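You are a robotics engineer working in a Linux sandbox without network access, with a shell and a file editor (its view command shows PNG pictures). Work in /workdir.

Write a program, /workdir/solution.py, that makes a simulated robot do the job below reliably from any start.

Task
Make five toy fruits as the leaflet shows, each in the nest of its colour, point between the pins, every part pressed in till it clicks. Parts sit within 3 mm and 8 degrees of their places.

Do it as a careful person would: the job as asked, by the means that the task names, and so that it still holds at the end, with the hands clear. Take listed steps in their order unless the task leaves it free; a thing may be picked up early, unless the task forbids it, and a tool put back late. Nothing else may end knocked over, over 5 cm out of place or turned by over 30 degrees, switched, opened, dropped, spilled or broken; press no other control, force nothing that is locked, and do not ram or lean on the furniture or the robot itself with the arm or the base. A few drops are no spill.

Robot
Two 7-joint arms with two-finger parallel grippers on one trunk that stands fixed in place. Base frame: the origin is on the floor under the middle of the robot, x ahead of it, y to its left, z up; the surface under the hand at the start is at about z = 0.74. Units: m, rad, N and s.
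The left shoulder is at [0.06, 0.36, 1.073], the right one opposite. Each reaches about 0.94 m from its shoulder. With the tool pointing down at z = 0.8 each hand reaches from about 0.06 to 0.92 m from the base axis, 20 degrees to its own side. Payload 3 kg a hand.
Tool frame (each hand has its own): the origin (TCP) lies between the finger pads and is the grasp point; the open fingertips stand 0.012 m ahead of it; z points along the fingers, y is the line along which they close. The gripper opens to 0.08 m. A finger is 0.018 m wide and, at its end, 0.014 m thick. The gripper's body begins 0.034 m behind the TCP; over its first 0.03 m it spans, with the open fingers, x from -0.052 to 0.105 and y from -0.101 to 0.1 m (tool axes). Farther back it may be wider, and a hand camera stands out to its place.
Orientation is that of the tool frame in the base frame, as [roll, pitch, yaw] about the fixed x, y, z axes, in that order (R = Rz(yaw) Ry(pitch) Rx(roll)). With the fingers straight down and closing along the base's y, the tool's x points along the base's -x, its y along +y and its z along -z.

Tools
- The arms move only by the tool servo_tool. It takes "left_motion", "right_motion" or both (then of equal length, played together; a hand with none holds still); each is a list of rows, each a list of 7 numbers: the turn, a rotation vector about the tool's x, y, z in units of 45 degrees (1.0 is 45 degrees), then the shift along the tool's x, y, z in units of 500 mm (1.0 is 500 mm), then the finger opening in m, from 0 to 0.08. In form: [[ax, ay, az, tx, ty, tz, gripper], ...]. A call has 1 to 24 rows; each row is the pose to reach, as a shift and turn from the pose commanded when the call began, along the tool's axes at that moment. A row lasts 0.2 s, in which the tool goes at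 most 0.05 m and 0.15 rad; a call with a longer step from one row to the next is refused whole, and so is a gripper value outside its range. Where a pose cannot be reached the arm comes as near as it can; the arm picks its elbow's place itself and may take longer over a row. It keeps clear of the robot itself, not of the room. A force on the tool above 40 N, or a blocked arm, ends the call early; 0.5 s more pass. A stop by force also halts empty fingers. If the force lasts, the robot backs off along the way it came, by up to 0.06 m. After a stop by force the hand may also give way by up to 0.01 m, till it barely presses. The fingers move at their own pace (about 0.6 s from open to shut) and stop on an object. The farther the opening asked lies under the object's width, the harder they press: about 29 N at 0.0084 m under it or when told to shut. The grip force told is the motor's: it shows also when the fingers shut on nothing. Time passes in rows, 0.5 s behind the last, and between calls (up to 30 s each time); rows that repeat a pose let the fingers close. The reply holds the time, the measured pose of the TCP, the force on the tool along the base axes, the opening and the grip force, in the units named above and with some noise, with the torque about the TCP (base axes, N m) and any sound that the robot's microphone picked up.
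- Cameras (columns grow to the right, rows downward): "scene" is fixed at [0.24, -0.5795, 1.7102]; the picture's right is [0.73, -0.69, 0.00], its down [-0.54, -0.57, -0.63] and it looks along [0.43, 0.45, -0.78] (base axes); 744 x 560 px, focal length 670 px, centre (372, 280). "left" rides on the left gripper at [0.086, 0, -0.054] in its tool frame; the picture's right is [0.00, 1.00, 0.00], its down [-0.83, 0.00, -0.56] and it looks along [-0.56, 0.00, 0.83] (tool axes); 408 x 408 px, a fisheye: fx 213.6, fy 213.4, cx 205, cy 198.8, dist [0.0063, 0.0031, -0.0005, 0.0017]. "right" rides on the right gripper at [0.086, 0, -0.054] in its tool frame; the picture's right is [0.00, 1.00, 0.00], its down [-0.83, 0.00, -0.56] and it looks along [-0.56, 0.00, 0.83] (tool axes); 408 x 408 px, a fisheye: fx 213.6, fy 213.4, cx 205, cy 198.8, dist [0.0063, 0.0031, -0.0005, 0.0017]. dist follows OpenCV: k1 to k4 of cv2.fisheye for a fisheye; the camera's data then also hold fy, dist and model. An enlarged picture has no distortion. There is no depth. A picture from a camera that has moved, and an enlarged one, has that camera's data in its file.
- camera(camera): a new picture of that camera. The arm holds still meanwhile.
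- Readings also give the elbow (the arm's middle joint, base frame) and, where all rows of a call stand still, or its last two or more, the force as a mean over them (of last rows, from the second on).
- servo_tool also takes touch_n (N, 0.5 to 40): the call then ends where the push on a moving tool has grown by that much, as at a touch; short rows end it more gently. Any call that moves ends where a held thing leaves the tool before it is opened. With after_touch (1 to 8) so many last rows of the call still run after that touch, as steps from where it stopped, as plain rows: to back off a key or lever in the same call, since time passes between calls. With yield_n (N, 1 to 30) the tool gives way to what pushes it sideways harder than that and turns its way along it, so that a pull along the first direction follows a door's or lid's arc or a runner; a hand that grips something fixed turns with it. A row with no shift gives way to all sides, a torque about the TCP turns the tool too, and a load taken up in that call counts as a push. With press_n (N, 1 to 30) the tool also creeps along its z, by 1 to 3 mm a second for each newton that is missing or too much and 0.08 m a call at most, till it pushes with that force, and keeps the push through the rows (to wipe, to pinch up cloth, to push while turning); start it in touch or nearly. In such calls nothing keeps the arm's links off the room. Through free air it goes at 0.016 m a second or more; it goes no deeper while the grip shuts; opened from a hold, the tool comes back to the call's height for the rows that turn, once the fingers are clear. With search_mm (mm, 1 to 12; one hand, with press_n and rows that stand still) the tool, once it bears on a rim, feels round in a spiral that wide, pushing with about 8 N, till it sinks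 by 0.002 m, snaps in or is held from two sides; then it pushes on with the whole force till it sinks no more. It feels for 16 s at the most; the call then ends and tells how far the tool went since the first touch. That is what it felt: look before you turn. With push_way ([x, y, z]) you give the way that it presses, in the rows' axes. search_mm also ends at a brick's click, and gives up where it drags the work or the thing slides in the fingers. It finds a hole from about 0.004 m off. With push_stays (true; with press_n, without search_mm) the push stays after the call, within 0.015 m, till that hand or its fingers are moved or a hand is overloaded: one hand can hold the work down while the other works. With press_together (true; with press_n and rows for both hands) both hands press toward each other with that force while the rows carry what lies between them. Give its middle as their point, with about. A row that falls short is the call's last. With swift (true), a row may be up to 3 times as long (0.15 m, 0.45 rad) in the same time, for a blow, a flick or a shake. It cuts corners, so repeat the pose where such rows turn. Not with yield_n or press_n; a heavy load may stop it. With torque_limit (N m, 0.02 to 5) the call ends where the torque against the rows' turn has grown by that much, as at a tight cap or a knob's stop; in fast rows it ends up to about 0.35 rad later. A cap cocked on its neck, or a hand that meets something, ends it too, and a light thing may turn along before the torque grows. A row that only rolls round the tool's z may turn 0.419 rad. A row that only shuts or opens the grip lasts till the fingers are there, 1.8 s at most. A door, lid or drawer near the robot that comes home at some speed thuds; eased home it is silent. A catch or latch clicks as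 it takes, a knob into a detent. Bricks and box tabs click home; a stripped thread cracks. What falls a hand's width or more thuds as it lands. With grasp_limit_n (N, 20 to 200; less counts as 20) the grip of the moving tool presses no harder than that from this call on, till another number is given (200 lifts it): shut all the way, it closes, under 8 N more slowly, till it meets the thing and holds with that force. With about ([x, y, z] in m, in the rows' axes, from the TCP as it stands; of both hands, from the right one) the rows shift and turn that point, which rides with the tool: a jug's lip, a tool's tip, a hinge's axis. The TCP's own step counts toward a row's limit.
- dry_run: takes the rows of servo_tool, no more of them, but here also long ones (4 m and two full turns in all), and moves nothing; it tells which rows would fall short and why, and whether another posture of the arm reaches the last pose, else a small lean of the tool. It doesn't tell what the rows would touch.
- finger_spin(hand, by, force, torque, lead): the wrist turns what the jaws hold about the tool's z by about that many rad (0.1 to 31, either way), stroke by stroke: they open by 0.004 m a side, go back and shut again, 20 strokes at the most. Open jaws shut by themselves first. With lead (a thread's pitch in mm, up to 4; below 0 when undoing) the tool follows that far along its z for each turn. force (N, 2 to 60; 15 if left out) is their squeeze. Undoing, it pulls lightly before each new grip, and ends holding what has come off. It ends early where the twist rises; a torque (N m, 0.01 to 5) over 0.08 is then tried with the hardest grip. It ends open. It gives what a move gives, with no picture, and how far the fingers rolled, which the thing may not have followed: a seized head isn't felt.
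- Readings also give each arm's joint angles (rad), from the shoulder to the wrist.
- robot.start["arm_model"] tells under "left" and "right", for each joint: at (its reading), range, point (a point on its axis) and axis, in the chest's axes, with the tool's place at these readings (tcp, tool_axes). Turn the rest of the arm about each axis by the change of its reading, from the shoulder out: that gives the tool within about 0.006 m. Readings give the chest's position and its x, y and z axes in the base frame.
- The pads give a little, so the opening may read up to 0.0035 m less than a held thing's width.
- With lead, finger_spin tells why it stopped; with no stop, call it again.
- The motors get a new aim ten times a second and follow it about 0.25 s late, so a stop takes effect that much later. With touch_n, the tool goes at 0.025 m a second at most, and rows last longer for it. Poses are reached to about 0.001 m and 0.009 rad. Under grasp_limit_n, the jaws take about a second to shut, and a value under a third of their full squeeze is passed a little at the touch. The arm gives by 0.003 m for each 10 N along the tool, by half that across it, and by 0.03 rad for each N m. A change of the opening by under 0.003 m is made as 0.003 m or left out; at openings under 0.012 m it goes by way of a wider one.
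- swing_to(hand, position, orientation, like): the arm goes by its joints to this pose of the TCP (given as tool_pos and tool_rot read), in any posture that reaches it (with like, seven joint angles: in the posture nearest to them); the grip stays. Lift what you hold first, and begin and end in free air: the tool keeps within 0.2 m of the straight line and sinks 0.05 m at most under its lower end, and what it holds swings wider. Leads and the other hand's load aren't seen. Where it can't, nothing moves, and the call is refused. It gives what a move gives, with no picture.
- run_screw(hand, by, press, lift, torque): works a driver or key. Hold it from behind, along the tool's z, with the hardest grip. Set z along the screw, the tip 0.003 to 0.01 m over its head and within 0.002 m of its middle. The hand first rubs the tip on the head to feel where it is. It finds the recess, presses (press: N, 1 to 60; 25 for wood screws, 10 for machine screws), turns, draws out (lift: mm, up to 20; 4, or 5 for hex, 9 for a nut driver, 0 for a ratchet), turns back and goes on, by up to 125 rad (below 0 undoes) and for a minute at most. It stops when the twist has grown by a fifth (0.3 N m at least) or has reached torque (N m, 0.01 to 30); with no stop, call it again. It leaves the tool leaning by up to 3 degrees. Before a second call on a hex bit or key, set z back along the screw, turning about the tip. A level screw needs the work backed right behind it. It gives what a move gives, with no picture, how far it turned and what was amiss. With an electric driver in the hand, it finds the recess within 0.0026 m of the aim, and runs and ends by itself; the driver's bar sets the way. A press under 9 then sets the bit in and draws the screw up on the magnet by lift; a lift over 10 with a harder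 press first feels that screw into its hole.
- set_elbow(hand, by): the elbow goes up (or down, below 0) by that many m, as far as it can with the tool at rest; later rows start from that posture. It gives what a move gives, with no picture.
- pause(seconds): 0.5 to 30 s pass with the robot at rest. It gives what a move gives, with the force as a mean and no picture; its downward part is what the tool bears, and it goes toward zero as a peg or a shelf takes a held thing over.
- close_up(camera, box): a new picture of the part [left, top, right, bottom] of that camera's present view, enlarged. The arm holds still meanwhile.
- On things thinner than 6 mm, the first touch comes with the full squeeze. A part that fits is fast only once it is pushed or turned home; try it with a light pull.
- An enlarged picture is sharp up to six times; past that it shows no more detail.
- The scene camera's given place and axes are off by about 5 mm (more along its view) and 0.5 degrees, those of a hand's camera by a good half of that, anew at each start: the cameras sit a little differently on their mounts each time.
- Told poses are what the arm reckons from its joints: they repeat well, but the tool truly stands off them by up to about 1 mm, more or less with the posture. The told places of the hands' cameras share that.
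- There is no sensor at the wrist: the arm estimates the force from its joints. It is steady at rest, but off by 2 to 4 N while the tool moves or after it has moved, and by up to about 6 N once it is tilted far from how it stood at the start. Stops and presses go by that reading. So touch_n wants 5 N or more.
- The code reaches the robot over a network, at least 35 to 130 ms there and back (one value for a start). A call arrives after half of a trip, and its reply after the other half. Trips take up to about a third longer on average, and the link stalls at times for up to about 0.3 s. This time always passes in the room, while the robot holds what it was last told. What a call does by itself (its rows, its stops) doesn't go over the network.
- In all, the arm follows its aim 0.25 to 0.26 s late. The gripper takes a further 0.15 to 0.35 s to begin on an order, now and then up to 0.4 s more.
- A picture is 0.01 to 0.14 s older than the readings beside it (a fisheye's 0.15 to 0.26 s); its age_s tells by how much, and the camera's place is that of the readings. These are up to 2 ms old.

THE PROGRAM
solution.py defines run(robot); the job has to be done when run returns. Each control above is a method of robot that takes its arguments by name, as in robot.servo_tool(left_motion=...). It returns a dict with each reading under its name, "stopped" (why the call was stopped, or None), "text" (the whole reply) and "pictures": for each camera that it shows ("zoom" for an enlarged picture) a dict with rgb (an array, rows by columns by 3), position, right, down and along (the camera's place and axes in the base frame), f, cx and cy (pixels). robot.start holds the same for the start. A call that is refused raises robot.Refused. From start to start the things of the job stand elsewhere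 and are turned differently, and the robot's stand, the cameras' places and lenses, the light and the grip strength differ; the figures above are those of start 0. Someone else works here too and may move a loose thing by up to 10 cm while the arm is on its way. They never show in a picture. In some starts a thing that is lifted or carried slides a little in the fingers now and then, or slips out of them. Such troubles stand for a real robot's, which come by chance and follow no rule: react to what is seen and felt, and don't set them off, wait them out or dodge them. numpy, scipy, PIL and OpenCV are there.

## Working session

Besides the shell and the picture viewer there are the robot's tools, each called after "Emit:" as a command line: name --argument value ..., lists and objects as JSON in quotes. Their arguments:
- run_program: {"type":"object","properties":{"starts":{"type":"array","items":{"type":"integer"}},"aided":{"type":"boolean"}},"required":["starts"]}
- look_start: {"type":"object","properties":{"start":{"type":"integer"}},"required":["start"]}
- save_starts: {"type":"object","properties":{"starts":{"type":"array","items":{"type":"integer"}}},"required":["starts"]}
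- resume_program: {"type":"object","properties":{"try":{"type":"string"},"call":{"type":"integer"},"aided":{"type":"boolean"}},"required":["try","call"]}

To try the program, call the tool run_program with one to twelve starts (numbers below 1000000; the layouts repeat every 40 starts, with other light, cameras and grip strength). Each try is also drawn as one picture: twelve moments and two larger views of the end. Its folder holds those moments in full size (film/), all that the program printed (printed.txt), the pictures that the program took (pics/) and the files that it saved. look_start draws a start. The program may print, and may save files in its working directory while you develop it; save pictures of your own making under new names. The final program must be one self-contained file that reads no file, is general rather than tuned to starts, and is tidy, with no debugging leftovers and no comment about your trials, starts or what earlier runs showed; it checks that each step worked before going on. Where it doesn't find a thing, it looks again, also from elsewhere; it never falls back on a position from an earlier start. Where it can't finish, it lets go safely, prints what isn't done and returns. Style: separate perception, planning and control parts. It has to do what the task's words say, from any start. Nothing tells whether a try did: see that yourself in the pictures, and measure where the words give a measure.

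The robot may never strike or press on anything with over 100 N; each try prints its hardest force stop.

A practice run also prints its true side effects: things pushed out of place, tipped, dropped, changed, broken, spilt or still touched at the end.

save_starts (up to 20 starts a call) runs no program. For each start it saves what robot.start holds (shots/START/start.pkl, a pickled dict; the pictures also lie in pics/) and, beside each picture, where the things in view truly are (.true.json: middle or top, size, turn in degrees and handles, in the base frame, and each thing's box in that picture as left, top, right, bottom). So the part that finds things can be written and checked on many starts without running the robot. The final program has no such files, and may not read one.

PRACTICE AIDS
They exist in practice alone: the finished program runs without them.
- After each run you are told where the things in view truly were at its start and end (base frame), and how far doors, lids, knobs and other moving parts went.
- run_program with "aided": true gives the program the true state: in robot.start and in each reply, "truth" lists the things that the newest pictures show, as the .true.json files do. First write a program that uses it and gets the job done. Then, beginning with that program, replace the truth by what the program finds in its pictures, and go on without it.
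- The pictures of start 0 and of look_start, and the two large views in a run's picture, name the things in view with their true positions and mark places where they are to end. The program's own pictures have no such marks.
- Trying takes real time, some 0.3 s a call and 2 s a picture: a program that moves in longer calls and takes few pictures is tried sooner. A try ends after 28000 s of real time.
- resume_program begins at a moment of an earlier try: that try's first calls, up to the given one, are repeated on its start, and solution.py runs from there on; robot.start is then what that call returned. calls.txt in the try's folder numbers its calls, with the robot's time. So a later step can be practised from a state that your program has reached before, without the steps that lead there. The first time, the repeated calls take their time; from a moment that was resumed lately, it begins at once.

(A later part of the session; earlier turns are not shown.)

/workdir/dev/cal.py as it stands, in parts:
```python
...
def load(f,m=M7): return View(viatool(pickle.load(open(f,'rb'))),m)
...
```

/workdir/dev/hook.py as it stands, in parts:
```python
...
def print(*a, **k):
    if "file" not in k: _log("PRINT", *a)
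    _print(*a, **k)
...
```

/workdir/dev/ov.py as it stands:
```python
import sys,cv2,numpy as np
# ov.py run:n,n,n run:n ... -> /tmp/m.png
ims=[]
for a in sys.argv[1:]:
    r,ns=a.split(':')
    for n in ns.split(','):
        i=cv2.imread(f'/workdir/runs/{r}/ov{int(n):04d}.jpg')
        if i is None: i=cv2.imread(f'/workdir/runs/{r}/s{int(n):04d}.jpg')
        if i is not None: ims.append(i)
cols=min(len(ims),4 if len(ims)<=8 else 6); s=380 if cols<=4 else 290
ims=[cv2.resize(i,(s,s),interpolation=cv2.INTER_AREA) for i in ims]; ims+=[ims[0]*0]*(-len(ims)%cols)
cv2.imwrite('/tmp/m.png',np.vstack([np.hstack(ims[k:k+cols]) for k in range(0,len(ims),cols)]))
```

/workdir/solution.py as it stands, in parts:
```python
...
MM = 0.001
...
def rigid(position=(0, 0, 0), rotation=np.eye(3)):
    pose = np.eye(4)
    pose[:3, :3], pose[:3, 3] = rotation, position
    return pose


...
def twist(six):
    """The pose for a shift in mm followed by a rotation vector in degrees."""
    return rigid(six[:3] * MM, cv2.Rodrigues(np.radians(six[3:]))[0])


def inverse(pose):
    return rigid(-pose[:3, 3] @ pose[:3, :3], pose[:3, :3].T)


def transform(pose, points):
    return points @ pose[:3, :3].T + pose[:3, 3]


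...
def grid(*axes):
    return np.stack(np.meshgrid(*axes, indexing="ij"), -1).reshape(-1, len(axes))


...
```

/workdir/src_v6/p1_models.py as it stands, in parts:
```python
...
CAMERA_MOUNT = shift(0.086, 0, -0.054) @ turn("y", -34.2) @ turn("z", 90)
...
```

```bash
cd /workdir && grep -n "PLAN sprig\|PRINT\|find[123] sprig\|push\|touch_n.*STOPPED" runs/067_start133/log.txt | sed -n '22,110p' | sed 's/STOPPED stopped in row \([0-9]*\).*tool got/STOP\1/' | cut -d: -f2- | cut -c1-150
```

```text
[ 405  607.6]   find1 sprig leaf q0.88 (847.4,-133.6,756.3) h8.7 l26.9  0.2s
[ 406  607.6]   find1 sprig leaf q0.92 (841.3,-204.2,758.5) h-0.5 l6.0  0.2s
[ 410  615.8]    call servo_tool {'touch_n': 7} STOP14 [] [-0.2, 1.3, 2.2] [0.8351, -0.117, 0.7688] 0.0158
[ 410  615.8] PRINT Trouble: the fingers met something beside the sprig
[ 412  622.5] PLAN sprig at (847.4,-133.6,756.3) h8.7 l26.9: right EXTRA az-36.5 p0  -> table cost 177 1.1s
[ 417  636.2]   find1 sprig leaf q0.82 (847.5,-133.1,757.2) h8.7 l26.4  0.3s
[ 418  636.2]   find1 sprig leaf q0.74 (842.1,-204.8,758.2) h0.3 l5.6  0.3s
[ 423  645.3]    call servo_tool {'touch_n': 7} STOP11 [] [0.3, 0.3, 2.6] [0.8316, -0.1141, 0.77] 0.0182
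[ 423  645.3] PRINT Trouble: the fingers met something beside the sprig
[ 425  652.0] PLAN sprig at (847.5,-133.1,757.2) h8.7 l26.4: right EXTRA az36.5 p-10  -> table cost 172 1.1s
[ 425  652.0] push sprig
[ 429  661.0]   find1 sprig leaf q0.76 (850.1,-130.7,755.7) h9.6 l24.7  0.3s
[ 441  686.0]   find3 sprig leaf q0.75 (848.7,-131.3,756.7) h9.1 l25.8  3.3s
[ 441  686.0] PLAN sprig at (848.7,-131.3,756.7) h9.1 l25.8: right EXTRA az36.5 p5  -> table cost 185 1.2s
[ 441  686.0] push sprig
[ 444  698.6]   find1 sprig leaf q0.78 (847.7,-131.6,757.6) h8.5 l26.2  0.4s
[ 445  698.6]   find1 sprig leaf q0.97 (842.3,-204.6,758.1) h-0.5 l6.1  0.2s
[ 450  707.7]    call servo_tool {'touch_n': 7} STOP12 [] [-0.1, 1.7, 1.8] [0.8363, -0.1421, 0.7754] 0.0198
[ 450  707.7] PRINT Trouble: the fingers met something beside the sprig
[ 452  714.5] PLAN sprig at (847.7,-131.6,757.6) h8.5 l26.2: right EXTRA az36.5 p-5  -> table cost 194 1.3s
[ 452  714.5] push sprig
[ 455  719.2]   find1 sprig leaf q0.83 (851.2,-130.4,756.2) h9.6 l23.8  0.4s
[ 456  719.2]   find1 sprig leaf q0.94 (844.0,-205.1,758.2) h-1.0 l6.1  0.2s
[ 461  728.5]    call servo_tool {'touch_n': 7} STOP13 [] [0.3, 1.8, 0.9] [0.838, -0.1439, 0.7746] 0.0198
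[ 461  728.5] PRINT Trouble: the fingers met something beside the sprig
[ 463  735.1] PLAN sprig at (851.2,-130.4,756.2) h9.6 l23.8: right EXTRA az36.5 p-15  -> table cost 216 1.1s
[ 463  735.1] push sprig
[ 466  739.9]   find1 sprig leaf q0.76 (853.3,-129.6,756.1) h9.8 l23.8  0.3s
[ 471  749.0]    call servo_tool {'touch_n': 7} STOP14 [] [0.2, 2.3, 3.3] [0.8386, -0.1451, 0.7724] 0.0198
[ 471  749.0] PRINT Trouble: the fingers met something beside the sprig
[ 473  755.7] PLAN sprig at (853.3,-129.6,756.1) h9.8 l23.8: right EXTRA az-36.5 p0 F -> table cost 219 0.9s
[ 473  755.7] push sprig
[ 478  767.0]   find1 sprig leaf q0.90 (856.6,-129.9,756.9) h10.4 l24.7  0.2s
[ 483  775.4]    call servo_tool {'touch_n': 7} STOP10 [] [-0.8, 0.6, 1.9] [0.8407, -0.1118, 0.771] 0.0198
[ 483  775.4] PRINT Trouble: the fingers met something beside the sprig
[ 485  782.1] PLAN sprig at (856.6,-129.9,756.9) h10.4 l24.7: right EXTRA az-36.5 p-10 F -> table cost 252 0.9s
[ 485  782.1] push sprig
[ 488  786.4]   find1 sprig leaf q0.95 (856.5,-129.4,757.3) h10.5 l25.1  0.2s
[ 493  794.5]    call servo_tool {'touch_n': 7} STOP10 [] [1.5, 0.7, 3.7] [0.8375, -0.1086, 0.7712] 0.0158
[ 493  794.5] PRINT Trouble: the fingers met something beside the sprig
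[ 495  801.1] PLAN sprig at (856.5,-129.4,757.3) h10.5 l25.1: right EXTRA az36.5 p-5  -> table cost 256 1.0s
[ 495  801.1] push sprig
[ 500  813.3]   find1 sprig leaf q0.82 (857.7,-129.3,755.9) h10.3 l22.7  0.4s
[ 505  822.4]    call servo_tool {'touch_n': 7} STOP14 [] [-0.4, 0.4, 2.8] [0.8461, -0.1427, 0.7742] 0.0201
[ 505  822.4] PRINT Trouble: the fingers met something beside the sprig
[ 507  829.0] PLAN sprig at (857.7,-129.3,755.9) h10.3 l22.7: right EXTRA az36.5 p-25  -> table cost 295 0.4s
[ 507  829.0] push sprig
[ 510  834.0]   find1 sprig leaf q0.78 (860.0,-129.3,756.1) h10.7 l23.3  0.3s
[ 517  847.9] PRINT Trouble: the fingers missed the sprig
[ 519  854.6] PLAN sprig at (860.0,-129.3,756.1) h10.7 l23.3: right EXTRA az-36.5 p0  -> table cost 316 0.4s
[ 519  854.6] push sprig
[ 523  863.2]   find1 sprig leaf q0.52 (874.7,-124.4,752.2) h17.4 l32.6  0.3s
[ 533  883.5]   find3 sprig leaf q0.76 (873.6,-123.8,752.9) h15.6 l34.6  3.3s
[ 533  883.5] PLAN sprig at (873.6,-123.8,752.9) h15.6 l34.6: None 0.7s
[ 533  883.5] push sprig
[ 533  883.5] PRINT Trouble: neither hand can take the sprig
[ 546  918.6]   find3 sprig leaf q0.72 (873.9,-123.5,752.7) h15.7 l34.6  3.3s
[ 546  918.6] PLAN sprig at (873.9,-123.5,752.7) h15.7 l34.6: None 0.7s
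[ 546  918.6] push sprig
[ 546  918.6] PRINT Trouble: neither hand can take the sprig
[ 559  953.7]   find3 sprig leaf q0.75 (873.5,-123.6,753.0) h15.8 l34.4  3.4s
[ 559  953.7] PLAN sprig at (873.5,-123.6,753.0) h15.8 l34.4: None 0.8s
[ 559  953.7] push sprig
[ 559  953.7] PRINT Trouble: neither hand can take the sprig
[ 560  962.6] PLAN sprig at (844.0,-205.1,758.2) h-1.0 l6.1: right LEAF_HOLD az0 p0  -> seat cost 18 0.1s
[ 564  970.5]   find1 sprig leaf q0.98 (862.7,-207.6,758.2) h-1.9 l5.8  0.2s
[ 564  970.5] PLAN sprig at (862.7,-207.6,758.2) h-1.9 l5.8: right LEAF_HOLD az0 p-5  -> seat cost 23 0.1s
[ 566  972.1]   find1 sprig leaf q0.99 (862.8,-207.7,758.2) h-1.9 l6.0  0.2s
[ 567  972.1]   find1 sprig leaf q0.77 (859.4,-271.4,757.6) h4.2 l6.6  0.3s
[ 577  989.0]   find1 sprig leaf q0.89 (679.5,-184.6,823.2) h0.2 l0.3  0.1s
[ 577  989.0]   find1 sprig leaf q0.96 (679.3,-184.6,823.3) h0.8 l0.4  0.1s
[ 589 1007.1]   find1 sprig leaf q0.88 (655.2,-183.9,772.2) h-1.0 l0.9  0.2s
[ 591 1008.6]   find1 sprig leaf q0.88 (655.1,-184.3,772.3) h-1.4 l0.2  0.2s
[ 608 1035.8]   find3 sprig leaf q0.87 (858.7,-271.1,758.4) h4.2 l6.2  1.6s
[ 608 1035.8] PLAN sprig at (858.7,-271.1,758.4) h4.2 l6.2: right LEAF_HOLD az0 p0  -> seat cost 23 0.2s
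[ 611 1045.5]   find1 sprig leaf q0.99 (858.9,-270.9,758.1) h4.1 l6.3  0.2s
[ 612 1045.5]   find1 sprig leaf q0.96 (856.9,-332.4,758.3) h-5.5 l5.9  0.2s
[ 622 1062.2]   find1 sprig leaf q0.76 (685.0,-245.6,824.4) h-0.3 l0.1  0.1s
[ 622 1062.2]   find1 sprig leaf q0.95 (684.9,-245.7,824.4) h-2.6 l0.6  0.1s
[ 634 1080.3]   find1 sprig leaf q0.89 (654.9,-246.4,772.4) h1.9 l1.0  0.2s
[ 636 1081.8]   find1 sprig leaf q0.89 (654.9,-246.5,772.5) h2.0 l1.0  0.2s
[ 644 1093.9] PLAN sprig at (856.9,-332.4,758.3) h-5.5 l5.9: right LEAF_HOLD az0 p0  -> seat cost 43 0.2s
[ 647 1098.5]   find1 sprig leaf q1.00 (856.7,-332.7,758.2) h-5.6 l5.7  0.2s
[ 657 1114.2]   find1 sprig leaf q0.93 (684.3,-309.1,824.2) h-0.3 l0.2  0.1s
[ 657 1114.2]   find1 sprig leaf q0.96 (684.3,-309.1,824.1) h0.2 l0.4  0.1s
[ 668 1130.8]   find1 sprig leaf q0.89 (654.9,-308.8,772.3) h1.7 l0.6  0.2s
[ 670 1132.3]   find1 sprig leaf q0.90 (655.0,-309.0,772.0) h1.4 l0.4  0.2s
[ 868 1433.5]   find3 sprig leaf q0.75 (873.5,-123.8,752.8) h15.8 l34.5  3.3s
[ 868 1433.5] PLAN sprig at (873.5,-123.8,752.8) h15.8 l34.5: None 0.8s
```

```bash
cd /workdir && grep -n "PLAN sprig\|PRINT\|find[123] sprig" runs/067_start133/log.txt | sed -n '14,22p' | cut -d: -f2- | cut -c1-150; python3 dev/ov.py 067_start133:405,417,445,478,510,523,527,530
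```

```text
[ 378  541.4]   find1 sprig leaf q0.60 (846.8,-134.5,757.0) h9.8 l22.2  0.3s
[ 390  564.1]   find3 sprig leaf q0.71 (846.9,-134.0,756.8) h7.9 l27.5  2.8s
[ 390  564.1] PLAN sprig at (846.9,-134.0,756.8) h7.9 l27.5: right EXTRA az-36.5 p10  -> table cost 122 0.5s
[ 394  579.0]   find1 sprig leaf q0.83 (846.8,-134.3,756.7) h8.2 l27.1  0.3s
[ 395  579.0]   find1 sprig leaf q0.78 (840.5,-204.7,758.0) h-0.3 l6.0  0.3s
[ 398  586.3] PRINT Trouble: the fingers met something beside the sprig
[ 400  592.9] PLAN sprig at (846.8,-134.3,756.7) h8.2 l27.1: right EXTRA az-36.5 p10 F -> table cost 140 0.8s
[ 405  607.6]   find1 sprig leaf q0.88 (847.4,-133.6,756.3) h8.7 l26.9  0.2s
[ 406  607.6]   find1 sprig leaf q0.92 (841.3,-204.2,758.5) h-0.5 l6.0  0.2s
```

View /tmp/m.png

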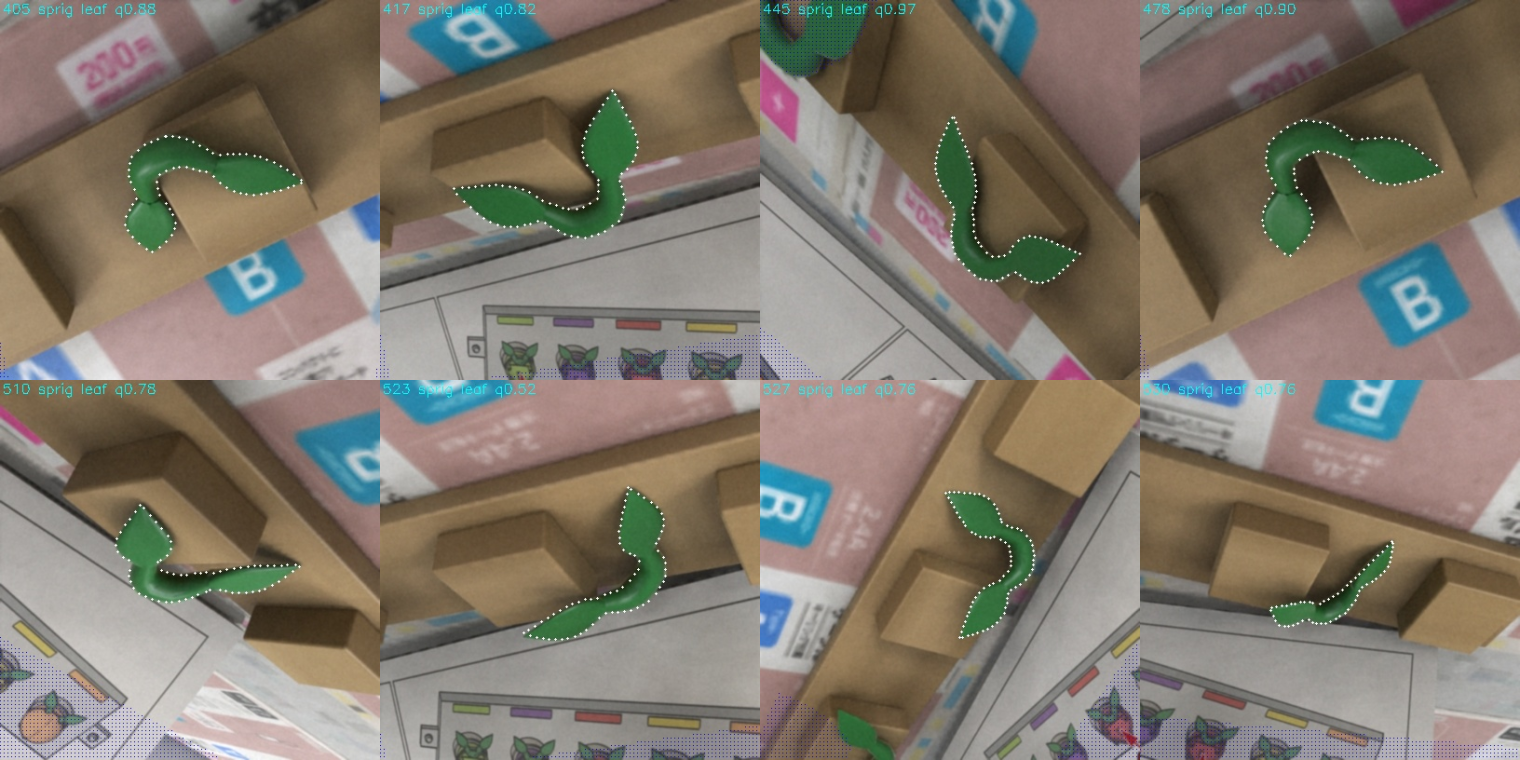

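```bash
cd /workdir && grep "PLAN sprig\|PRINT\|find3 sprig\|] push\|heard: [^s]\|STOPPED" runs/067_start138/log.txt | grep -v "seat cost\|press_n" | sed 's/STOPPED stopped in row \([0-9]*\).*tool got/STOP\1/; s/; the commanded.*measured one//' | cut -c1-140 | head -90
```

```text
[ 569  818.8]    call servo_tool {} STOPPED stopped in row 8 (right hand): the held thing left the tool [] [2.6, 2.2, 3.3] [0.6344, -0.0959,
[ 569  818.8] PRINT Trouble: the right arm stopped in row 8 (right hand): the held thing left the tool
[ 601  850.6]   find3 sprig leaf q0.86 (701.9,-71.5,741.8) h-167.3 l173.6  1.6s
[ 601  850.6] PLAN sprig at (701.9,-71.5,741.8) h-167.3 l173.6: right ROOT_HOLD az0 p-170  -> other hand cost 154 0.1s
[ 614  882.3]    call servo_tool {} STOPPED stopped in row 4 (right hand): the held thing left the tool [] [1.6, 2.2, 1.6] [0.703, -0.0699, 
[ 614  882.3] PRINT Trouble: the right arm stopped in row 4 (right hand): the held thing left the tool
[ 648  921.0]   find3 sprig leaf q0.85 (709.6,-68.5,743.7) h-175.9 l170.1  1.4s
[ 648  921.0] PLAN sprig at (709.6,-68.5,743.7) h-175.9 l170.1: right ROOT_HOLD az0 p-160  -> other hand cost 190 0.3s
[ 659  949.0]    call servo_tool {} STOPPED stopped in row 1 (right hand): the force on the tool passed its limit at 40 N (the readings are 
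[ 660  950.5] PRINT Trouble: the fingers missed the sprig
[ 662  957.4] PLAN sprig at (708.7,-67.2,744.6) h-176.0 l170.4: right ROOT_HOLD az0 p-160  -> other hand cost 221 0.3s
[ 665  960.4] PLAN sprig at (717.0,-50.6,746.1) h-156.9 l166.8: right ROOT_HOLD az0 p-175 F -> other hand cost 330 2.3s
[ 672  980.5]    call servo_tool {'touch_n': 7} STOP15 [] [0.8, 4.0, 3.1] [0.7151, -0.0467, 0.7609] 0.0426
[ 672  980.5] PRINT Trouble: the fingers met something beside the sprig
[ 674  987.1] PLAN sprig at (716.9,-50.4,743.8) h-156.4 l164.0: right ROOT_HOLD az0 p-160  -> other hand cost 365 1.8s
[ 674  987.1] push sprig
[ 684 1008.0]    call servo_tool {'touch_n': 7} STOP7 [] [2.5, 4.0, 1.5] [0.7225, -0.0481, 0.7699] 0.0477
[ 684 1008.0] PRINT Trouble: the fingers met something beside the sprig
[ 686 1014.8] PLAN sprig at (717.3,-50.4,745.4) h-156.8 l165.3: right EXTRA az-36.5 p-180  -> table cost 380 2.3s
[ 686 1014.8] push sprig
[ 694 1029.3]    call servo_tool {'touch_n': 7} STOP7 [] [1.4, 3.7, 3.1] [0.7206, -0.0316, 0.7684] 0.0185
[ 694 1029.3] PRINT Trouble: the fingers met something beside the sprig
[ 696 1036.0] PLAN sprig at (717.7,-50.5,744.8) h-156.9 l165.4: left EXTRA az-36.5 p-180  -> table cost 409 2.5s
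[ 696 1036.0] push sprig
[ 706 1059.2]    call servo_tool {'touch_n': 7} STOP7 [] [0.7, -0.7, -1.9] [0.722, -0.0335, 0.7687] 0.0199
[ 706 1059.2] PRINT Trouble: the fingers met something beside the sprig
[ 708 1065.9] PLAN sprig at (718.6,-51.3,744.3) h-156.6 l165.5: left ROOT_HOLD az0 p-170  -> other hand cost 403 2.3s
[ 708 1065.9] push sprig
[ 714 1077.4]    call servo_tool {'touch_n': 7} STOP7 [] [0.9, 0.4, -1.1] [0.7207, -0.0521, 0.7686] 0.0441
[ 714 1077.4] PRINT Trouble: the fingers met something beside the sprig
[ 716 1084.0] PLAN sprig at (718.3,-51.8,745.9) h-156.2 l165.7: left EXTRA az36.5 p-170 F -> table cost 411 2.4s
[ 716 1084.0] push sprig
[ 726 1106.8]    call servo_tool {'touch_n': 7} STOP7 [] [1.1, -0.6, -0.8] [0.732, -0.0602, 0.7711] 0.0199
[ 726 1106.8] PRINT Trouble: the fingers met something beside the sprig
[ 728 1113.4] PLAN sprig at (718.9,-52.2,743.0) h-155.8 l166.6: left EXTRA az36.5 p-175  -> table cost 407 2.6s
[ 728 1113.4] push sprig
[ 738 1135.5]    call servo_tool {'touch_n': 7} STOP7 [] [1.0, 0.5, 0.2] [0.7309, -0.0593, 0.7713] 0.0199
[ 738 1135.5] PRINT Trouble: the fingers met something beside the sprig
[ 740 1142.0] PLAN sprig at (719.6,-51.8,745.6) h-156.2 l165.8: left EXTRA az36.5 p-180 F -> table cost 413 2.8s
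[ 740 1142.0] push sprig
[ 750 1164.9]    call servo_tool {'touch_n': 7} STOP7 [] [0.2, -0.1, 0.5] [0.7304, -0.0584, 0.7715] 0.0199
[ 750 1164.9] PRINT Trouble: the fingers met something beside the sprig
[ 752 1171.5] PLAN sprig at (720.7,-52.1,745.2) h-156.1 l165.7: left EXTRA az-36.5 p-175 F -> table cost 411 2.0s
[ 752 1171.5] push sprig
[ 761 1188.3]    call servo_tool {'touch_n': 7} STOP7 [] [0.2, 0.3, 0.0] [0.7254, -0.032, 0.7696] 0.0181
[ 761 1188.3] PRINT Trouble: the fingers met something beside the sprig
[ 763 1194.9] PLAN sprig at (720.6,-52.3,744.8) h-156.2 l165.8: left ROOT_HOLD az0 p-175 F -> other hand cost 415 1.3s
[ 763 1194.9] push sprig
[ 770 1209.0]    call servo_tool {'touch_n': 7} STOP15 [] [1.2, 0.3, 0.0] [0.721, -0.0522, 0.758] 0.0426
[ 772 1212.9] PRINT Trouble: the fingers missed the sprig
[ 774 1219.5] PLAN sprig at (720.3,-51.8,744.4) h-155.6 l165.6: right EXTRA az36.5 p-180  -> table cost 435 2.0s
[ 774 1219.5] push sprig
[ 781 1237.0] PLAN sprig at (711.1,-47.8,743.8) h-120.0 l171.0: left ROOT_HOLD az0 p-160  -> other hand cost 384 1.2s
[ 781 1237.0] push sprig
[ 792 1259.7]    call servo_tool {'touch_n': 7} STOP13 [] [0.8, -0.1, -0.1] [0.7143, -0.0458, 0.7606] 0.0464
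[ 792 1259.7] PRINT Trouble: the fingers met something beside the sprig
[ 932 1474.8] PLAN sprig at (711.6,-49.3,744.5) h-119.6 l170.9: left ROOT_HOLD az0 p-160 F -> other hand cost 415 1.4s
[ 932 1474.8] push sprig
[ 942 1496.0]    call servo_tool {'touch_n': 7} STOP7 [] [0.0, -0.7, -0.7] [0.7164, -0.0405, 0.7699] 0.0483
[ 942 1496.0] PRINT Trouble: the fingers met something beside the sprig
[ 944 1502.6] PLAN sprig at (712.1,-48.3,744.2) h-119.2 l169.7: right EXTRA az-36.5 p160  -> table cost 452 1.5s
[ 944 1502.6] push sprig
[ 955 1530.0]    call servo_tool {'touch_n': 7} STOP15 [] [1.4, 4.1, 5.0] [0.7036, -0.0383, 0.7545] 0.0145
[ 957 1533.9] PRINT Trouble: the fingers missed the sprig
[ 959 1540.5] PLAN sprig at (711.7,-48.9,744.5) h-119.3 l171.1: left EXTRA az-36.5 p165 F -> table cost 461 1.7s
[ 959 1540.5] push sprig
[ 971 1571.0] PRINT Trouble: the fingers missed the sprig
[ 973 1577.6] PLAN sprig at (714.6,-47.1,744.1) h-116.8 l169.7: left ROOT_HOLD az0 p-160 F -> other hand cost 464 1.3s
[ 973 1577.6] push sprig
[ 988 1605.0]   find3 sprig leaf q0.81 (715.7,-46.5,744.0) h-109.4 l170.3  2.9s
[ 988 1605.0] PLAN sprig at (715.7,-46.5,744.0) h-109.4 l170.3: left ROOT_HOLD az0 p-165 F -> other hand cost 475 1.5s
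[ 988 1605.0] push sprig
[ 997 1628.2]    call servo_tool {'touch_n': 7} STOP8 [] [0.2, -0.5, 0.0] [0.7174, -0.0418, 0.7694] 0.0479
[ 997 1628.2] PRINT Trouble: the fingers met something beside the sprig
[ 999 1634.8] PLAN sprig at (715.3,-47.0,743.6) h-108.7 l169.4: right EXTRA az-36.5 p170  -> table cost 505 1.7s
[ 999 1634.8] push sprig
[1010 1662.6]    call servo_tool {'touch_n': 7} STOP20 [] [0.6, 3.5, 4.2] [0.7046, -0.034, 0.7533] 0.0149
[1011 1663.7]    call servo_tool {} STOPPED stopped in row 1 (right hand): the force on the tool passed its limit at 40 N (the readings are 
[1012 1665.2] PRINT Trouble: the fingers missed the sprig
[1014 1671.8] PLAN sprig at (715.2,-45.8,743.9) h-108.7 l170.3: right EXTRA az-36.5 p170 F -> table cost 505 1.5s
[1014 1671.8] push sprig
[1030 1703.7]   find3 sprig leaf q0.71 (700.0,-51.4,742.5) h-29.9 l5.7  2.9s
[1030 1703.7] PLAN sprig at (700.0,-51.4,742.5) h-29.9 l5.7: right EXTRA az36.5 p5  -> table cost 138 0.2s
[1030 1703.7] push sprig
[1043 1735.5]    call servo_tool {'touch_n': 6} STOP15 [] [0.8, 3.2, 3.3] [0.4318, 0.0024, 0.7547] 0.0088
[1054 1754.3]    call servo_tool {'touch_n': 7} STOP20 [] [-1.6, 2.6, 4.5] [0.4359, 0.0178, 0.7544] 0.0426
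[1114 1843.6] PRINT All five fruits are made.
```

```bash
cd /workdir && grep "PLAN sprig\|PRINT\|find[13] sprig\|] push\|heard: [^s]\|survey" runs/067_start135/log.txt | awk -F'[][ ]+' '$2>430' | cut -c1-110 | head -70
```

```text
[ 439  687.7]   find1 sprig leaf q0.88 (689.9,-120.7,822.5) h-0.4 l0.2  0.1s
[ 439  687.7]   find1 sprig leaf q0.95 (689.8,-120.7,822.6) h-1.9 l0.9  0.1s
[ 448  702.7]   find1 sprig leaf q0.95 (654.5,-121.9,772.0) h-2.6 l0.4  0.2s
[ 450  704.5]   find1 sprig leaf q0.95 (654.6,-121.9,771.7) h-2.5 l0.5  0.2s
[ 458  717.0] PLAN sprig at (811.3,-220.5,757.4) h-3.1 l5.9: right LEAF_HOLD az0 p10  -> seat cost 10 0.1s
[ 461  721.6]   find1 sprig leaf q0.99 (811.0,-220.5,758.3) h-3.1 l5.9  0.2s
[ 462  721.6]   find1 sprig leaf q0.93 (805.3,-283.0,758.0) h3.3 l6.4  0.2s
[ 472  738.0]   find1 sprig leaf q0.96 (694.3,-183.7,823.4) h-0.0 l0.2  0.1s
[ 472  738.0]   find1 sprig leaf q0.96 (694.2,-183.7,823.5) h0.0 l0.4  0.1s
[ 480  751.9]   find1 sprig leaf q0.95 (654.6,-183.4,772.4) h-0.1 l1.1  0.2s
[ 482  753.6]   find1 sprig leaf q0.85 (654.9,-183.5,772.0) h-0.0 l0.6  0.4s
[ 490  766.2] PLAN sprig at (805.3,-283.0,758.0) h3.3 l6.4: right LEAF_HOLD az0 p10  -> seat cost 28 0.2s
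[ 493  771.0]   find1 sprig leaf q0.99 (805.3,-283.0,758.2) h2.7 l6.2  0.2s
[ 494  771.0]   find1 sprig leaf q0.98 (799.8,-343.4,757.9) h-8.2 l5.6  0.2s
[ 502  785.3]   find1 sprig leaf q0.89 (693.6,-246.2,823.1) h-0.4 l0.2  0.1s
[ 502  785.3]   find1 sprig leaf q0.95 (693.3,-246.3,823.4) h-1.2 l0.5  0.1s
[ 514  804.9]   find1 sprig leaf q0.00 (654.7,-246.3,770.7) h1.0 l0.1  0.0s
[ 524  824.0]   find1 sprig leaf q0.31 (526.8,0.9,888.9) h0.3 l89.7  0.1s
[ 524  824.0]   find1 sprig leaf q0.90 (526.4,-0.2,887.8) h7.5 l99.7  0.2s
[ 546  875.9]   find1 sprig leaf q0.00 (529.5,16.1,743.3) h-30.0 l180.0  0.0s
[ 557  896.8] survey 
[ 570  907.1]   find1 sprig leaf q0.89 (800.4,-343.6,757.4) h-8.3 l5.7  0.2s
[ 580  916.3]   find1 sprig leaf q0.22 (969.2,312.3,772.8) h89.1 l21.2  0.2s
[ 623  983.3]   find1 sprig leaf q0.22 (977.5,374.0,769.9) h127.5 l19.2  0.2s
[ 657 1027.4]   find1 sprig leaf q0.19 (774.6,374.9,770.2) h136.5 l6.8  0.2s
[ 663 1040.5] PRINT The sprig of the purple fruit was not found.
[ 663 1040.5] PLAN sprig at (799.8,-343.4,757.9) h-8.2 l5.6: right LEAF_HOLD az0 p10  -> seat cost 32 0.2s
[ 668 1053.7]   find1 sprig leaf q0.99 (799.9,-343.3,758.0) h-8.2 l5.5  0.2s
[ 677 1068.4]   find1 sprig leaf q0.95 (692.5,-307.4,824.5) h-0.4 l0.1  0.1s
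[ 677 1068.4]   find1 sprig leaf q0.94 (692.4,-307.4,824.6) h-0.6 l0.1  0.1s
[ 687 1084.5]   find1 sprig leaf q0.91 (654.5,-308.2,772.0) h-0.8 l1.0  0.2s
[ 689 1086.5]   find1 sprig leaf q0.86 (654.6,-307.9,772.3) h-0.7 l0.7  0.2s
[ 805 1276.1]   find1 sprig leaf q0.27 (527.3,1.8,889.9) h-0.1 l89.9  0.0s
[ 805 1276.1]   find1 sprig leaf q0.60 (527.1,1.7,890.5) h-6.8 l93.0  0.3s
[ 824 1318.4]   find1 sprig leaf q0.95 (523.4,20.2,743.0) h17.6 l5.5  0.2s
[ 825 1320.8] survey 
[ 834 1326.7]   find1 sprig leaf q0.66 (524.0,19.5,743.4) h17.1 l5.2  0.4s
[ 844 1334.7]   find1 sprig leaf q0.92 (522.6,22.7,745.8) h17.2 l5.2  0.2s
[ 853 1351.8]   find3 sprig leaf q0.77 (523.8,20.7,741.5) h17.9 l5.4  3.0s
[ 853 1351.8] PLAN sprig at (523.8,20.7,741.5) h17.9 l5.4: right ROOT_HOLD az0 p-10  -> seat cost 33 0.2s
[ 859 1369.6]   find1 sprig leaf q0.97 (523.7,20.2,742.5) h17.4 l5.2  0.2s
[ 869 1387.1]   find1 sprig leaf q0.77 (665.0,-246.0,815.3) h0.7 l0.3  0.1s
[ 869 1387.1]   find1 sprig leaf q0.90 (665.6,-246.2,814.9) h-0.0 l0.6  0.1s
[ 881 1405.7]   find1 sprig leaf q0.90 (654.7,-246.5,772.2) h2.3 l0.9  0.2s
[ 883 1407.7]   find1 sprig leaf q0.87 (654.3,-246.3,772.4) h2.0 l0.9  0.2s
[ 923 1472.6] PRINT All five fruits are made.
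```

```bash
cd /workdir && ls runs/067_start138/ov0[5-7]*.jpg | sed 's/.*ov0//; s/.jpg//' | tr '\n' ' '; sed -n '/^\[ 55[0-9]/,/^\[ 570/p' runs/067_start138/log.txt | cut -c1-160 | head -24; sed -n '/^\[ 601.*PLAN/,/^\[ 615/p' runs/067_start138/log.txt | cut -c1-200
```

```text
510 512 523 524 533 534 546 548 562 563 579 580 581 582 583 584 594 597 599 601 607 626 627 628 629 630 631 641 644 646 648 654 665 669 679 689 702 711 721 733 745 756 766 781 787 799 [ 554  790.1]    call servo_tool {'press_n': 16}  ['heard: snap'] [-4.8, 3.5, 16.6] [0.6087, -0.0345, 0.7859] 0.0
[ 556  792.6] advance sprig purple
[ 556  792.6] PLAN sprig at (746.4,-97.8,757.4) h8.2 l6.1: right LEAF_HOLD az0 p10  -> seat cost 55 0.3s
[ 561  805.7] confirm right sprig
[ 561  805.7]   joints right [0.541, 0.976, -0.264, 1.244, 0.278, 1.019, 0.082]
[ 562  805.7]   find1 sprig leaf q1.00 (745.2,-96.0,758.1) h7.9 l5.8  0.2s
[ 562  805.7] pick right sprig right
[ 562  805.7] confirm right sprig
[ 562  805.7]   joints right [0.541, 0.976, -0.264, 1.244, 0.278, 1.019, 0.082]
[ 563  805.7]   find1 sprig leaf q1.00 (745.0,-156.5,758.1) h-2.9 l5.7  0.2s
[ 566  813.5]    call servo_tool {'touch_n': 7}  [] [1.4, 3.9, 4.6] [0.7352, -0.0976, 0.7601] 0.0445
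[ 568  816.9]   grip d[-10.2   0.2   1.3] r[  0.  170.1  -0.2] 0.0386
[ 568  816.9] place right purple
[ 569  818.8]    call servo_tool {} STOPPED stopped in row 8 (right hand): the held thing left the tool; the commanded pose is now the measured one [] [2.6, 2.2
[ 569  818.8] PRINT Trouble: the right arm stopped in row 8 (right hand): the held thing left the tool; the commanded pose is now the measured one
[ 569  818.8] recover
[ 570  820.8]    call pause {'seconds': 1.5}  [] [2.4, 3.0, 2.6] [0.6343, -0.0958, 0.8261] 0.0
[ 601  850.6] PLAN sprig at (701.9,-71.5,741.8) h-167.3 l173.6: right ROOT_HOLD az0 p-170  -> other hand cost 154 0.1s
[ 606  869.4] confirm right sprig
[ 606  869.4]   joints right [0.546, 1.117, -0.257, 0.993, 0.291, 1.346, 0.066]
[ 607  869.4]   find1 sprig leaf q0.96 (701.0,-70.5,742.8) h-167.5 l173.8  0.2s
[ 607  869.4] pick right sprig right
[ 612  879.2]    call servo_tool {'touch_n': 7}  [] [3.3, 4.9, 5.3] [0.7042, -0.0706, 0.7541] 0.0422
[ 614  882.3]    call servo_tool {} STOPPED stopped in row 4 (right hand): the held thing left the tool; the commanded pose is now the measured one [] [1.6, 2.2, 1.6] [0.703, -0.0699, 0.7878] 0.0267
[ 614  882.3] PRINT Trouble: the right arm stopped in row 4 (right hand): the held thing left the tool; the commanded pose is now the measured one
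[ 614  882.3] recover
[ 615  884.4]    call pause {'seconds': 1.5}  [] [1.6, 2.0, 1.4] [0.7031, -0.0699, 0.7878] 0.0
```

```bash
cd /workdir && python3 dev/ov.py 067_start138:607,654,669,679,702,733,766,787
```

```text
(no output)
```

View /tmp/m.png

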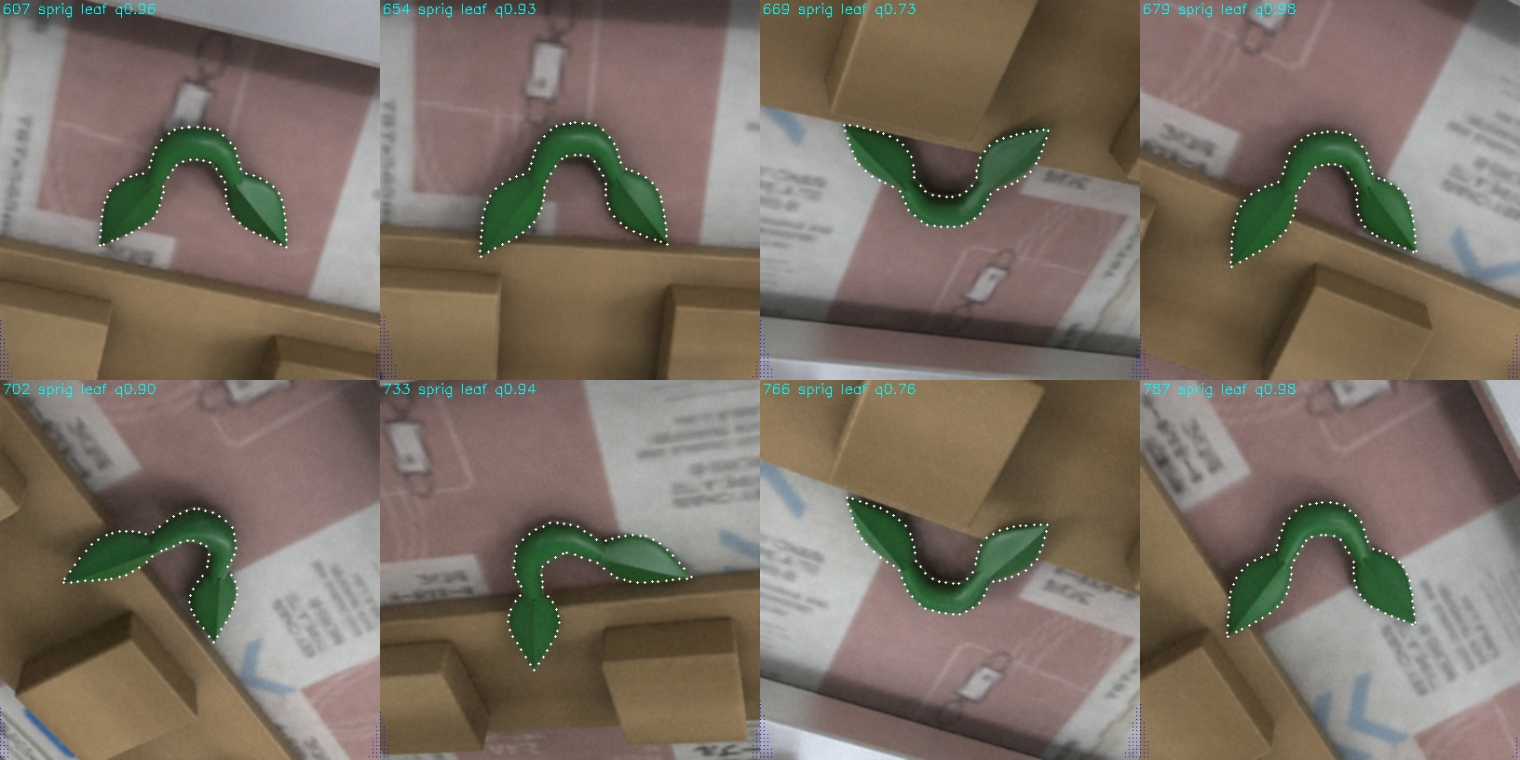

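```bash
cd /workdir && python3 - <<'E'
import json,glob
for n in (0,13,18):
    for f in glob.glob(f'shots/{n}/pics/*.true.json')+glob.glob(f'shots/{n}/*.true.json'):
        t=json.load(open(f)); t=t['things'] if isinstance(t,dict) else t
        for x in t:
            if 'rest' in x['name'] or ('sprig' in x['name'] and n==18): print(n,{k:v for k,v in x.items() if k!='box'})
        break
E
ls runs/067_start138/pics | sed -n '1,3p'; ls runs/067_start138/pics | wc -l; cat dev/scene.py | head -60; cat dev/x_lean.py | tail -32
```

```text
13 {'name': 'sprig rest', 'centre': [0.84, -0.204, 0.748], 'size': [0.3, 0.044, 0.016], 'yaw': -92.0, 'tilt': 0, 'foot_top_z': [0.74, 0.756]}
18 {'name': 'dark leaf sprig', 'centre': [0.745, 0.089, 0.758], 'size': [0.04, 0.028, 0.006], 'yaw': -86.0, 'tilt': 6, 'foot_top_z': [0.754, 0.763]}
18 {'name': 'dark leaf sprig', 'centre': [0.745, 0.029, 0.758], 'size': [0.04, 0.028, 0.006], 'yaw': -97.0, 'tilt': 6, 'foot_top_z': [0.754, 0.763]}
18 {'name': 'dark leaf sprig', 'centre': [0.745, -0.034, 0.758], 'size': [0.04, 0.028, 0.006], 'yaw': -88.0, 'tilt': 6, 'foot_top_z': [0.754, 0.763]}
18 {'name': 'dark leaf sprig', 'centre': [0.745, -0.097, 0.758], 'size': [0.04, 0.028, 0.006], 'yaw': -82.0, 'tilt': 6, 'foot_top_z': [0.754, 0.763]}
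18 {'name': 'dark leaf sprig', 'centre': [0.745, -0.158, 0.758], 'size': [0.04, 0.028, 0.006], 'yaw': -93.0, 'tilt': 6, 'foot_top_z': [0.754, 0.763]}
18 {'name': 'sprig rest', 'centre': [0.745, -0.034, 0.748], 'size': [0.3, 0.044, 0.016], 'yaw': -90.0, 'tilt': 0, 'foot_top_z': [0.74, 0.756]}
000_left.json
000_left.png
000_right.json
488
"""worlds from the truth of saved starts, for offline planning tests"""
import sys,pickle,time,json,glob; sys.path.insert(0,'/workdir')
import solution
from solution import *
np.set_printoptions(precision=3,suppress=True,linewidth=180)
def hold_name(h):
    for k,v in vars(solution).items():
        if v is h: return k
        if isinstance(v,list) and any(x is h for x in v): return k
def show(p):
    return p and f"{p.grasp.side} {hold_name(p.grasp.hold)} az{p.grasp.azimuth} p{p.grasp.pitch} {'F' * p.grasp.flipped} -> {p.target} cost {p.cost:.0f}"
def from_log(run, layout):
    """world as first surveyed, from the first lines of a run's log and the start truth in text form"""
    import re
    L=open(f'/workdir/runs/{run}/log.txt').read().splitlines()
    start=pickle.load(open(f'/workdir/shots/{layout}/start.pkl','rb'))
    arms={s:Arm(start,s) for s in ('left','right')}
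    def pose(l):
        m=re.search(r'\(([-\d.]+),([-\d.]+),([-\d.]+)\) h([-\d.]+) l([-\d.]+)',l); x,y,z,h,le=map(float,m.groups())
        return shift(x*MM,y*MM,z*MM)@turn('z',h)
    w=World(); seen={}
    for l in L:
        if '] advance' in l: break
        if 'leaflet q' in l: w.leaflet=pose(l)
        if '  jig q' in l: w.jig=pose(l)
        m=re.search(r'find\d (\w+) (\w+) q([\d.]+)',l)
        if m and float(m[3])>0.7:
            p=pose(l); key=(m[1],m[2])
            if m[1]=='sprig':
                key=next((k for k in seen if k[0]=='sprig' and distance(seen[k][1],p)<0.025),('sprig',len(seen)))
            if key not in seen or seen[key][0]<float(m[3]): seen[key]=(float(m[3]),p)
    sprigs=iter([p for p in w.parts if p.kind=='sprig'])
    for (kind,c),(q,p) in seen.items():
        part=next(sprigs) if kind=='sprig' else next(x for x in w.parts if (x.kind,x.colour)==(kind,c))
        part.pose=p@turn('y',6*(kind=='sprig')); part.missing=False
    w.nests=[Nest(c,o,{}) for c,o in zip(['orange','yellow','red','purple','green'],LABEL_OFFSETS)]
    w.note_layout()
    return w,arms
def seat(w,i,n):
    for kind in KINDS[:n]:
        p=w.part_for(kind,w.nests[i]); p.missing=False; w.nests[i].add(p,w.seat(kind,w.nests[i]))
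        self.start.update({k: v for k, v in robot.start.items() if k not in ('pictures',)})
        if 'left_tool_pos' not in robot.start:
            self.start.update({k: v for k, v in robot.pause(seconds=0.5).items() if k != 'pictures'})
    def __getattr__(self, name):
        return getattr(self._r, name)
def snap(hand, name, point=None, radius=0.035):
    v = hand.look(transform(hand.pose, np.array([0, 0, 0.008])) if point is None else point, radius)
    im = np.clip(255 * (v.image / 255) ** 0.7, 0, 255).astype(np.uint8)
    cv2.putText(im, f'{name} {hand.opening*1e3:.1f}', (2, 30), 0, 0.6, (255, 0, 0), 2)
    cv2.imwrite(f's{_S["n"]:04d}.jpg', im[..., ::-1])
    return v

def run(robot):
    job = Job(Proxy(robot, 18)); w = job.world
    job.hands['left'].mount = CAMERA_MOUNT @ twist(np.array([0.6,0.8,2.3,0,0,-0.3]))
    job.hands['right'].mount = CAMERA_MOUNT @ twist(np.array([0.3,0.2,-2.1,-0.1,0,0.4]))
    w.jig = shift(0.5794,-0.0338,0.7511); w.leaflet = shift(0.8206,-0.0886,0.74) @ turn('z', 10)
    w.nests = [Nest(c, o, {}) for c, o in zip(['orange', 'yellow', 'red', 'purple', 'green'], LABEL_OFFSETS)]
    for i, nest in enumerate(w.nests[:4]):
        for kind in KINDS[:3 if i == 0 else 1]:
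            p = w.part_for(kind, nest); p.missing = False; nest.add(p, w.seat(kind, nest))
    job.link.clicks = w.joints()
    nest = w.nests[4]
    part = w.part_for('back', nest); part.missing = False
    part.pose = shift(0.6032,-0.1064,0.7624) @ turn('z',-70.9) @ turn('x',-138.8)
    job.active = 'left'
    for _ in range(10):
        if part.seated: break
        try: job.advance('back', nest)
        except Trouble as t:
            print(t); job.recover()
    job.finish()
```

```bash
cd /workdir && grep "mount" runs/067_start138/log.txt; ls runs/067_start138/pics | grep -E "^(5[56]|60|65|66|70)[0-9]_zoom.png" | tr '\n' ' '; cat > dev/restfit.py <<'E'
import sys,json; sys.path.insert(0,'/workdir')
from solution import *
import re
run='/workdir/runs/067_start138'
m=[l for l in open(run+'/log.txt') if 'mount q' in l][1]
d=twist(np.array([float(x) for x in re.findall(r'-?\d+\.\d*',m.split(' d[')[1])]))
def box(c,s):
    P=grid(*[[-.5,.5]]*3)*s+c
    return [(a,b) for a,b in itertools.combinations(P,2) if np.sum(np.abs(a-b)>1e-9)==1]
h,a,b,x0=[float(v)*MM for v in sys.argv[1:5]]
E=box(np.array([.745,-.034,.74+h/2]),np.array([.044,.3,h]))
for i in range(-2,3): E+=box(np.array([.745+x0,-.034+.062*i,.748+h/2]),np.array([a,b,.016-h]))
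ims=[]
for n in sys.argv[5:]:
    j=json.load(open(f'{run}/pics/{n}_zoom.json')); im=cv2.imread(f'{run}/pics/{n}_zoom.png')
    cam=rigid(j['position'],np.array([j['right'],j['down'],j['along']]).T)
    L=json.load(open(f'{run}/pics/000_right.json'))
    im=np.clip(255*(im/255)**0.7,0,255).astype(np.uint8)
    cam[:3,3]+=np.array(DPOS) if False else 0
    for p,q in E:
        pts=transform(inverse(cam),np.linspace(p,q,int(np.linalg.norm(p-q)/0.001)+2)); pts=pts[pts[:,2]>0.02]
        for u in pts[:,:2]/pts[:,2:]*j['f']+[j['cx'],j['cy']]:
            if np.all(np.abs(u)<2000): cv2.circle(im,tuple(int(v) for v in u),1,(255,255,0),-1)
    ims.append(cv2.resize(im,(500,500)))
print(d, j.keys(), im.shape)
cv2.imwrite('/tmp/m.png',np.vstack([np.hstack(ims[i:i+3]) for i in range(0,len(ims),3)]))
E
```

```text
[   6    7.9]   mount q1.00 d[-2.4  1.  -5.1] r[-0.1  0.  -0. ]
[  10   10.7]   mount q1.00 d[-1.9  1.3 -4.6] r[ 0.  -0.2 -0.2]
550_zoom.png 561_zoom.png 563_zoom.png 601_zoom.png 651_zoom.png 653_zoom.png 655_zoom.png 662_zoom.png 700_zoom.png 702_zoom.png 704_zoom.png 
```

```bash
cd /workdir && python3 - <<'E'
s=open('dev/restfit.py').read()
s=s.replace("""    L=json.load(open(f'{run}/pics/000_right.json'))
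""","""    L=json.load(open(f'{run}/pics/000_right.json'))
    import pickle; st=pickle.load(open('/workdir/shots/18/start.pkl','rb'))
    T0=rigid(st['right_tool_pos'],Rotation.from_euler('xyz',st['right_tool_rot']).as_matrix())
    told=inverse(T0)@rigid(L['position'],np.array([L['right'],L['down'],L['along']]).T)
    print(np.round(told[:3,3],4)); cam=cam@inverse(told)@CAMERA_MOUNT@d
""").replace("    cam[:3,3]+=np.array(DPOS) if False else 0\n","")
open('dev/restfit.py','w').write(s)
import json,glob,numpy as np
for f in sorted(glob.glob('runs/067_start138/pics/*_zoom.json'),key=lambda f:int(f.split('/')[-1][:-10])):
    n=int(f.split('/')[-1][:-10]); j=json.load(open(f))
    if 560<n<850 and j['position'][2]<0.9: print(n,np.round(j['position'],2),int(j['f']),end=' | ')
E
```

```text
561 [0.54 0.03 0.9 ] 757 | 563 [0.52 0.03 0.89] 757 | 575 [ 0.65 -0.04  0.86] 758 | 576 [ 0.65 -0.04  0.86] 683 | 585 [ 0.54 -0.03  0.88] 911 | 586 [ 0.54 -0.03  0.88] 643 | 599 [ 0.52 -0.04  0.88] 759 | 601 [ 0.52 -0.04  0.89] 757 | 615 [ 0.67 -0.11  0.87] 758 | 616 [ 0.67 -0.11  0.87] 680 | 651 [0.7  0.02 0.89] 623 | 653 [ 0.59 -0.    0.86] 622 | 655 [ 0.61 -0.1   0.89] 627 | 662 [ 0.65 -0.08  0.87] 757 | 700 [0.7  0.02 0.89] 627 | 702 [ 0.6  -0.    0.86] 622 | 704 [ 0.62 -0.1   0.89] 616 | 710 [ 0.66 -0.07  0.88] 757 | 722 [ 0.66 -0.07  0.88] 752 | 726 [0.79 0.   0.85] 757 | 736 [ 0.66 -0.07  0.87] 758 | 747 [ 0.68 -0.12  0.86] 752 | 760 [ 0.67 -0.12  0.86] 764 | 770 [ 0.65 -0.08  0.86] 757 | 780 [ 0.8  -0.06  0.86] 756 | 793 [ 0.63 -0.02  0.84] 765 | 805 [ 0.78 -0.05  0.87] 765 | 816 [0.77 0.04 0.84] 757 | 827 [ 0.8  -0.02  0.86] 756 | 842 [ 0.62 -0.01  0.83] 750 | 849 [ 0.69 -0.09  0.88] 759 | 
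```

```bash
cd /workdir && python3 dev/restfit.py 4 26 28 -3 575 615 616 710 722 726 | tail -3
```

```text
 [-0.  1.  0.  0.]
 [ 0.  0.  1. -0.]
 [ 0.  0.  0.  1.]] dict_keys(['position', 'right', 'down', 'along', 'f', 'cx', 'cy', 'age_s']) (408, 408, 3)
```

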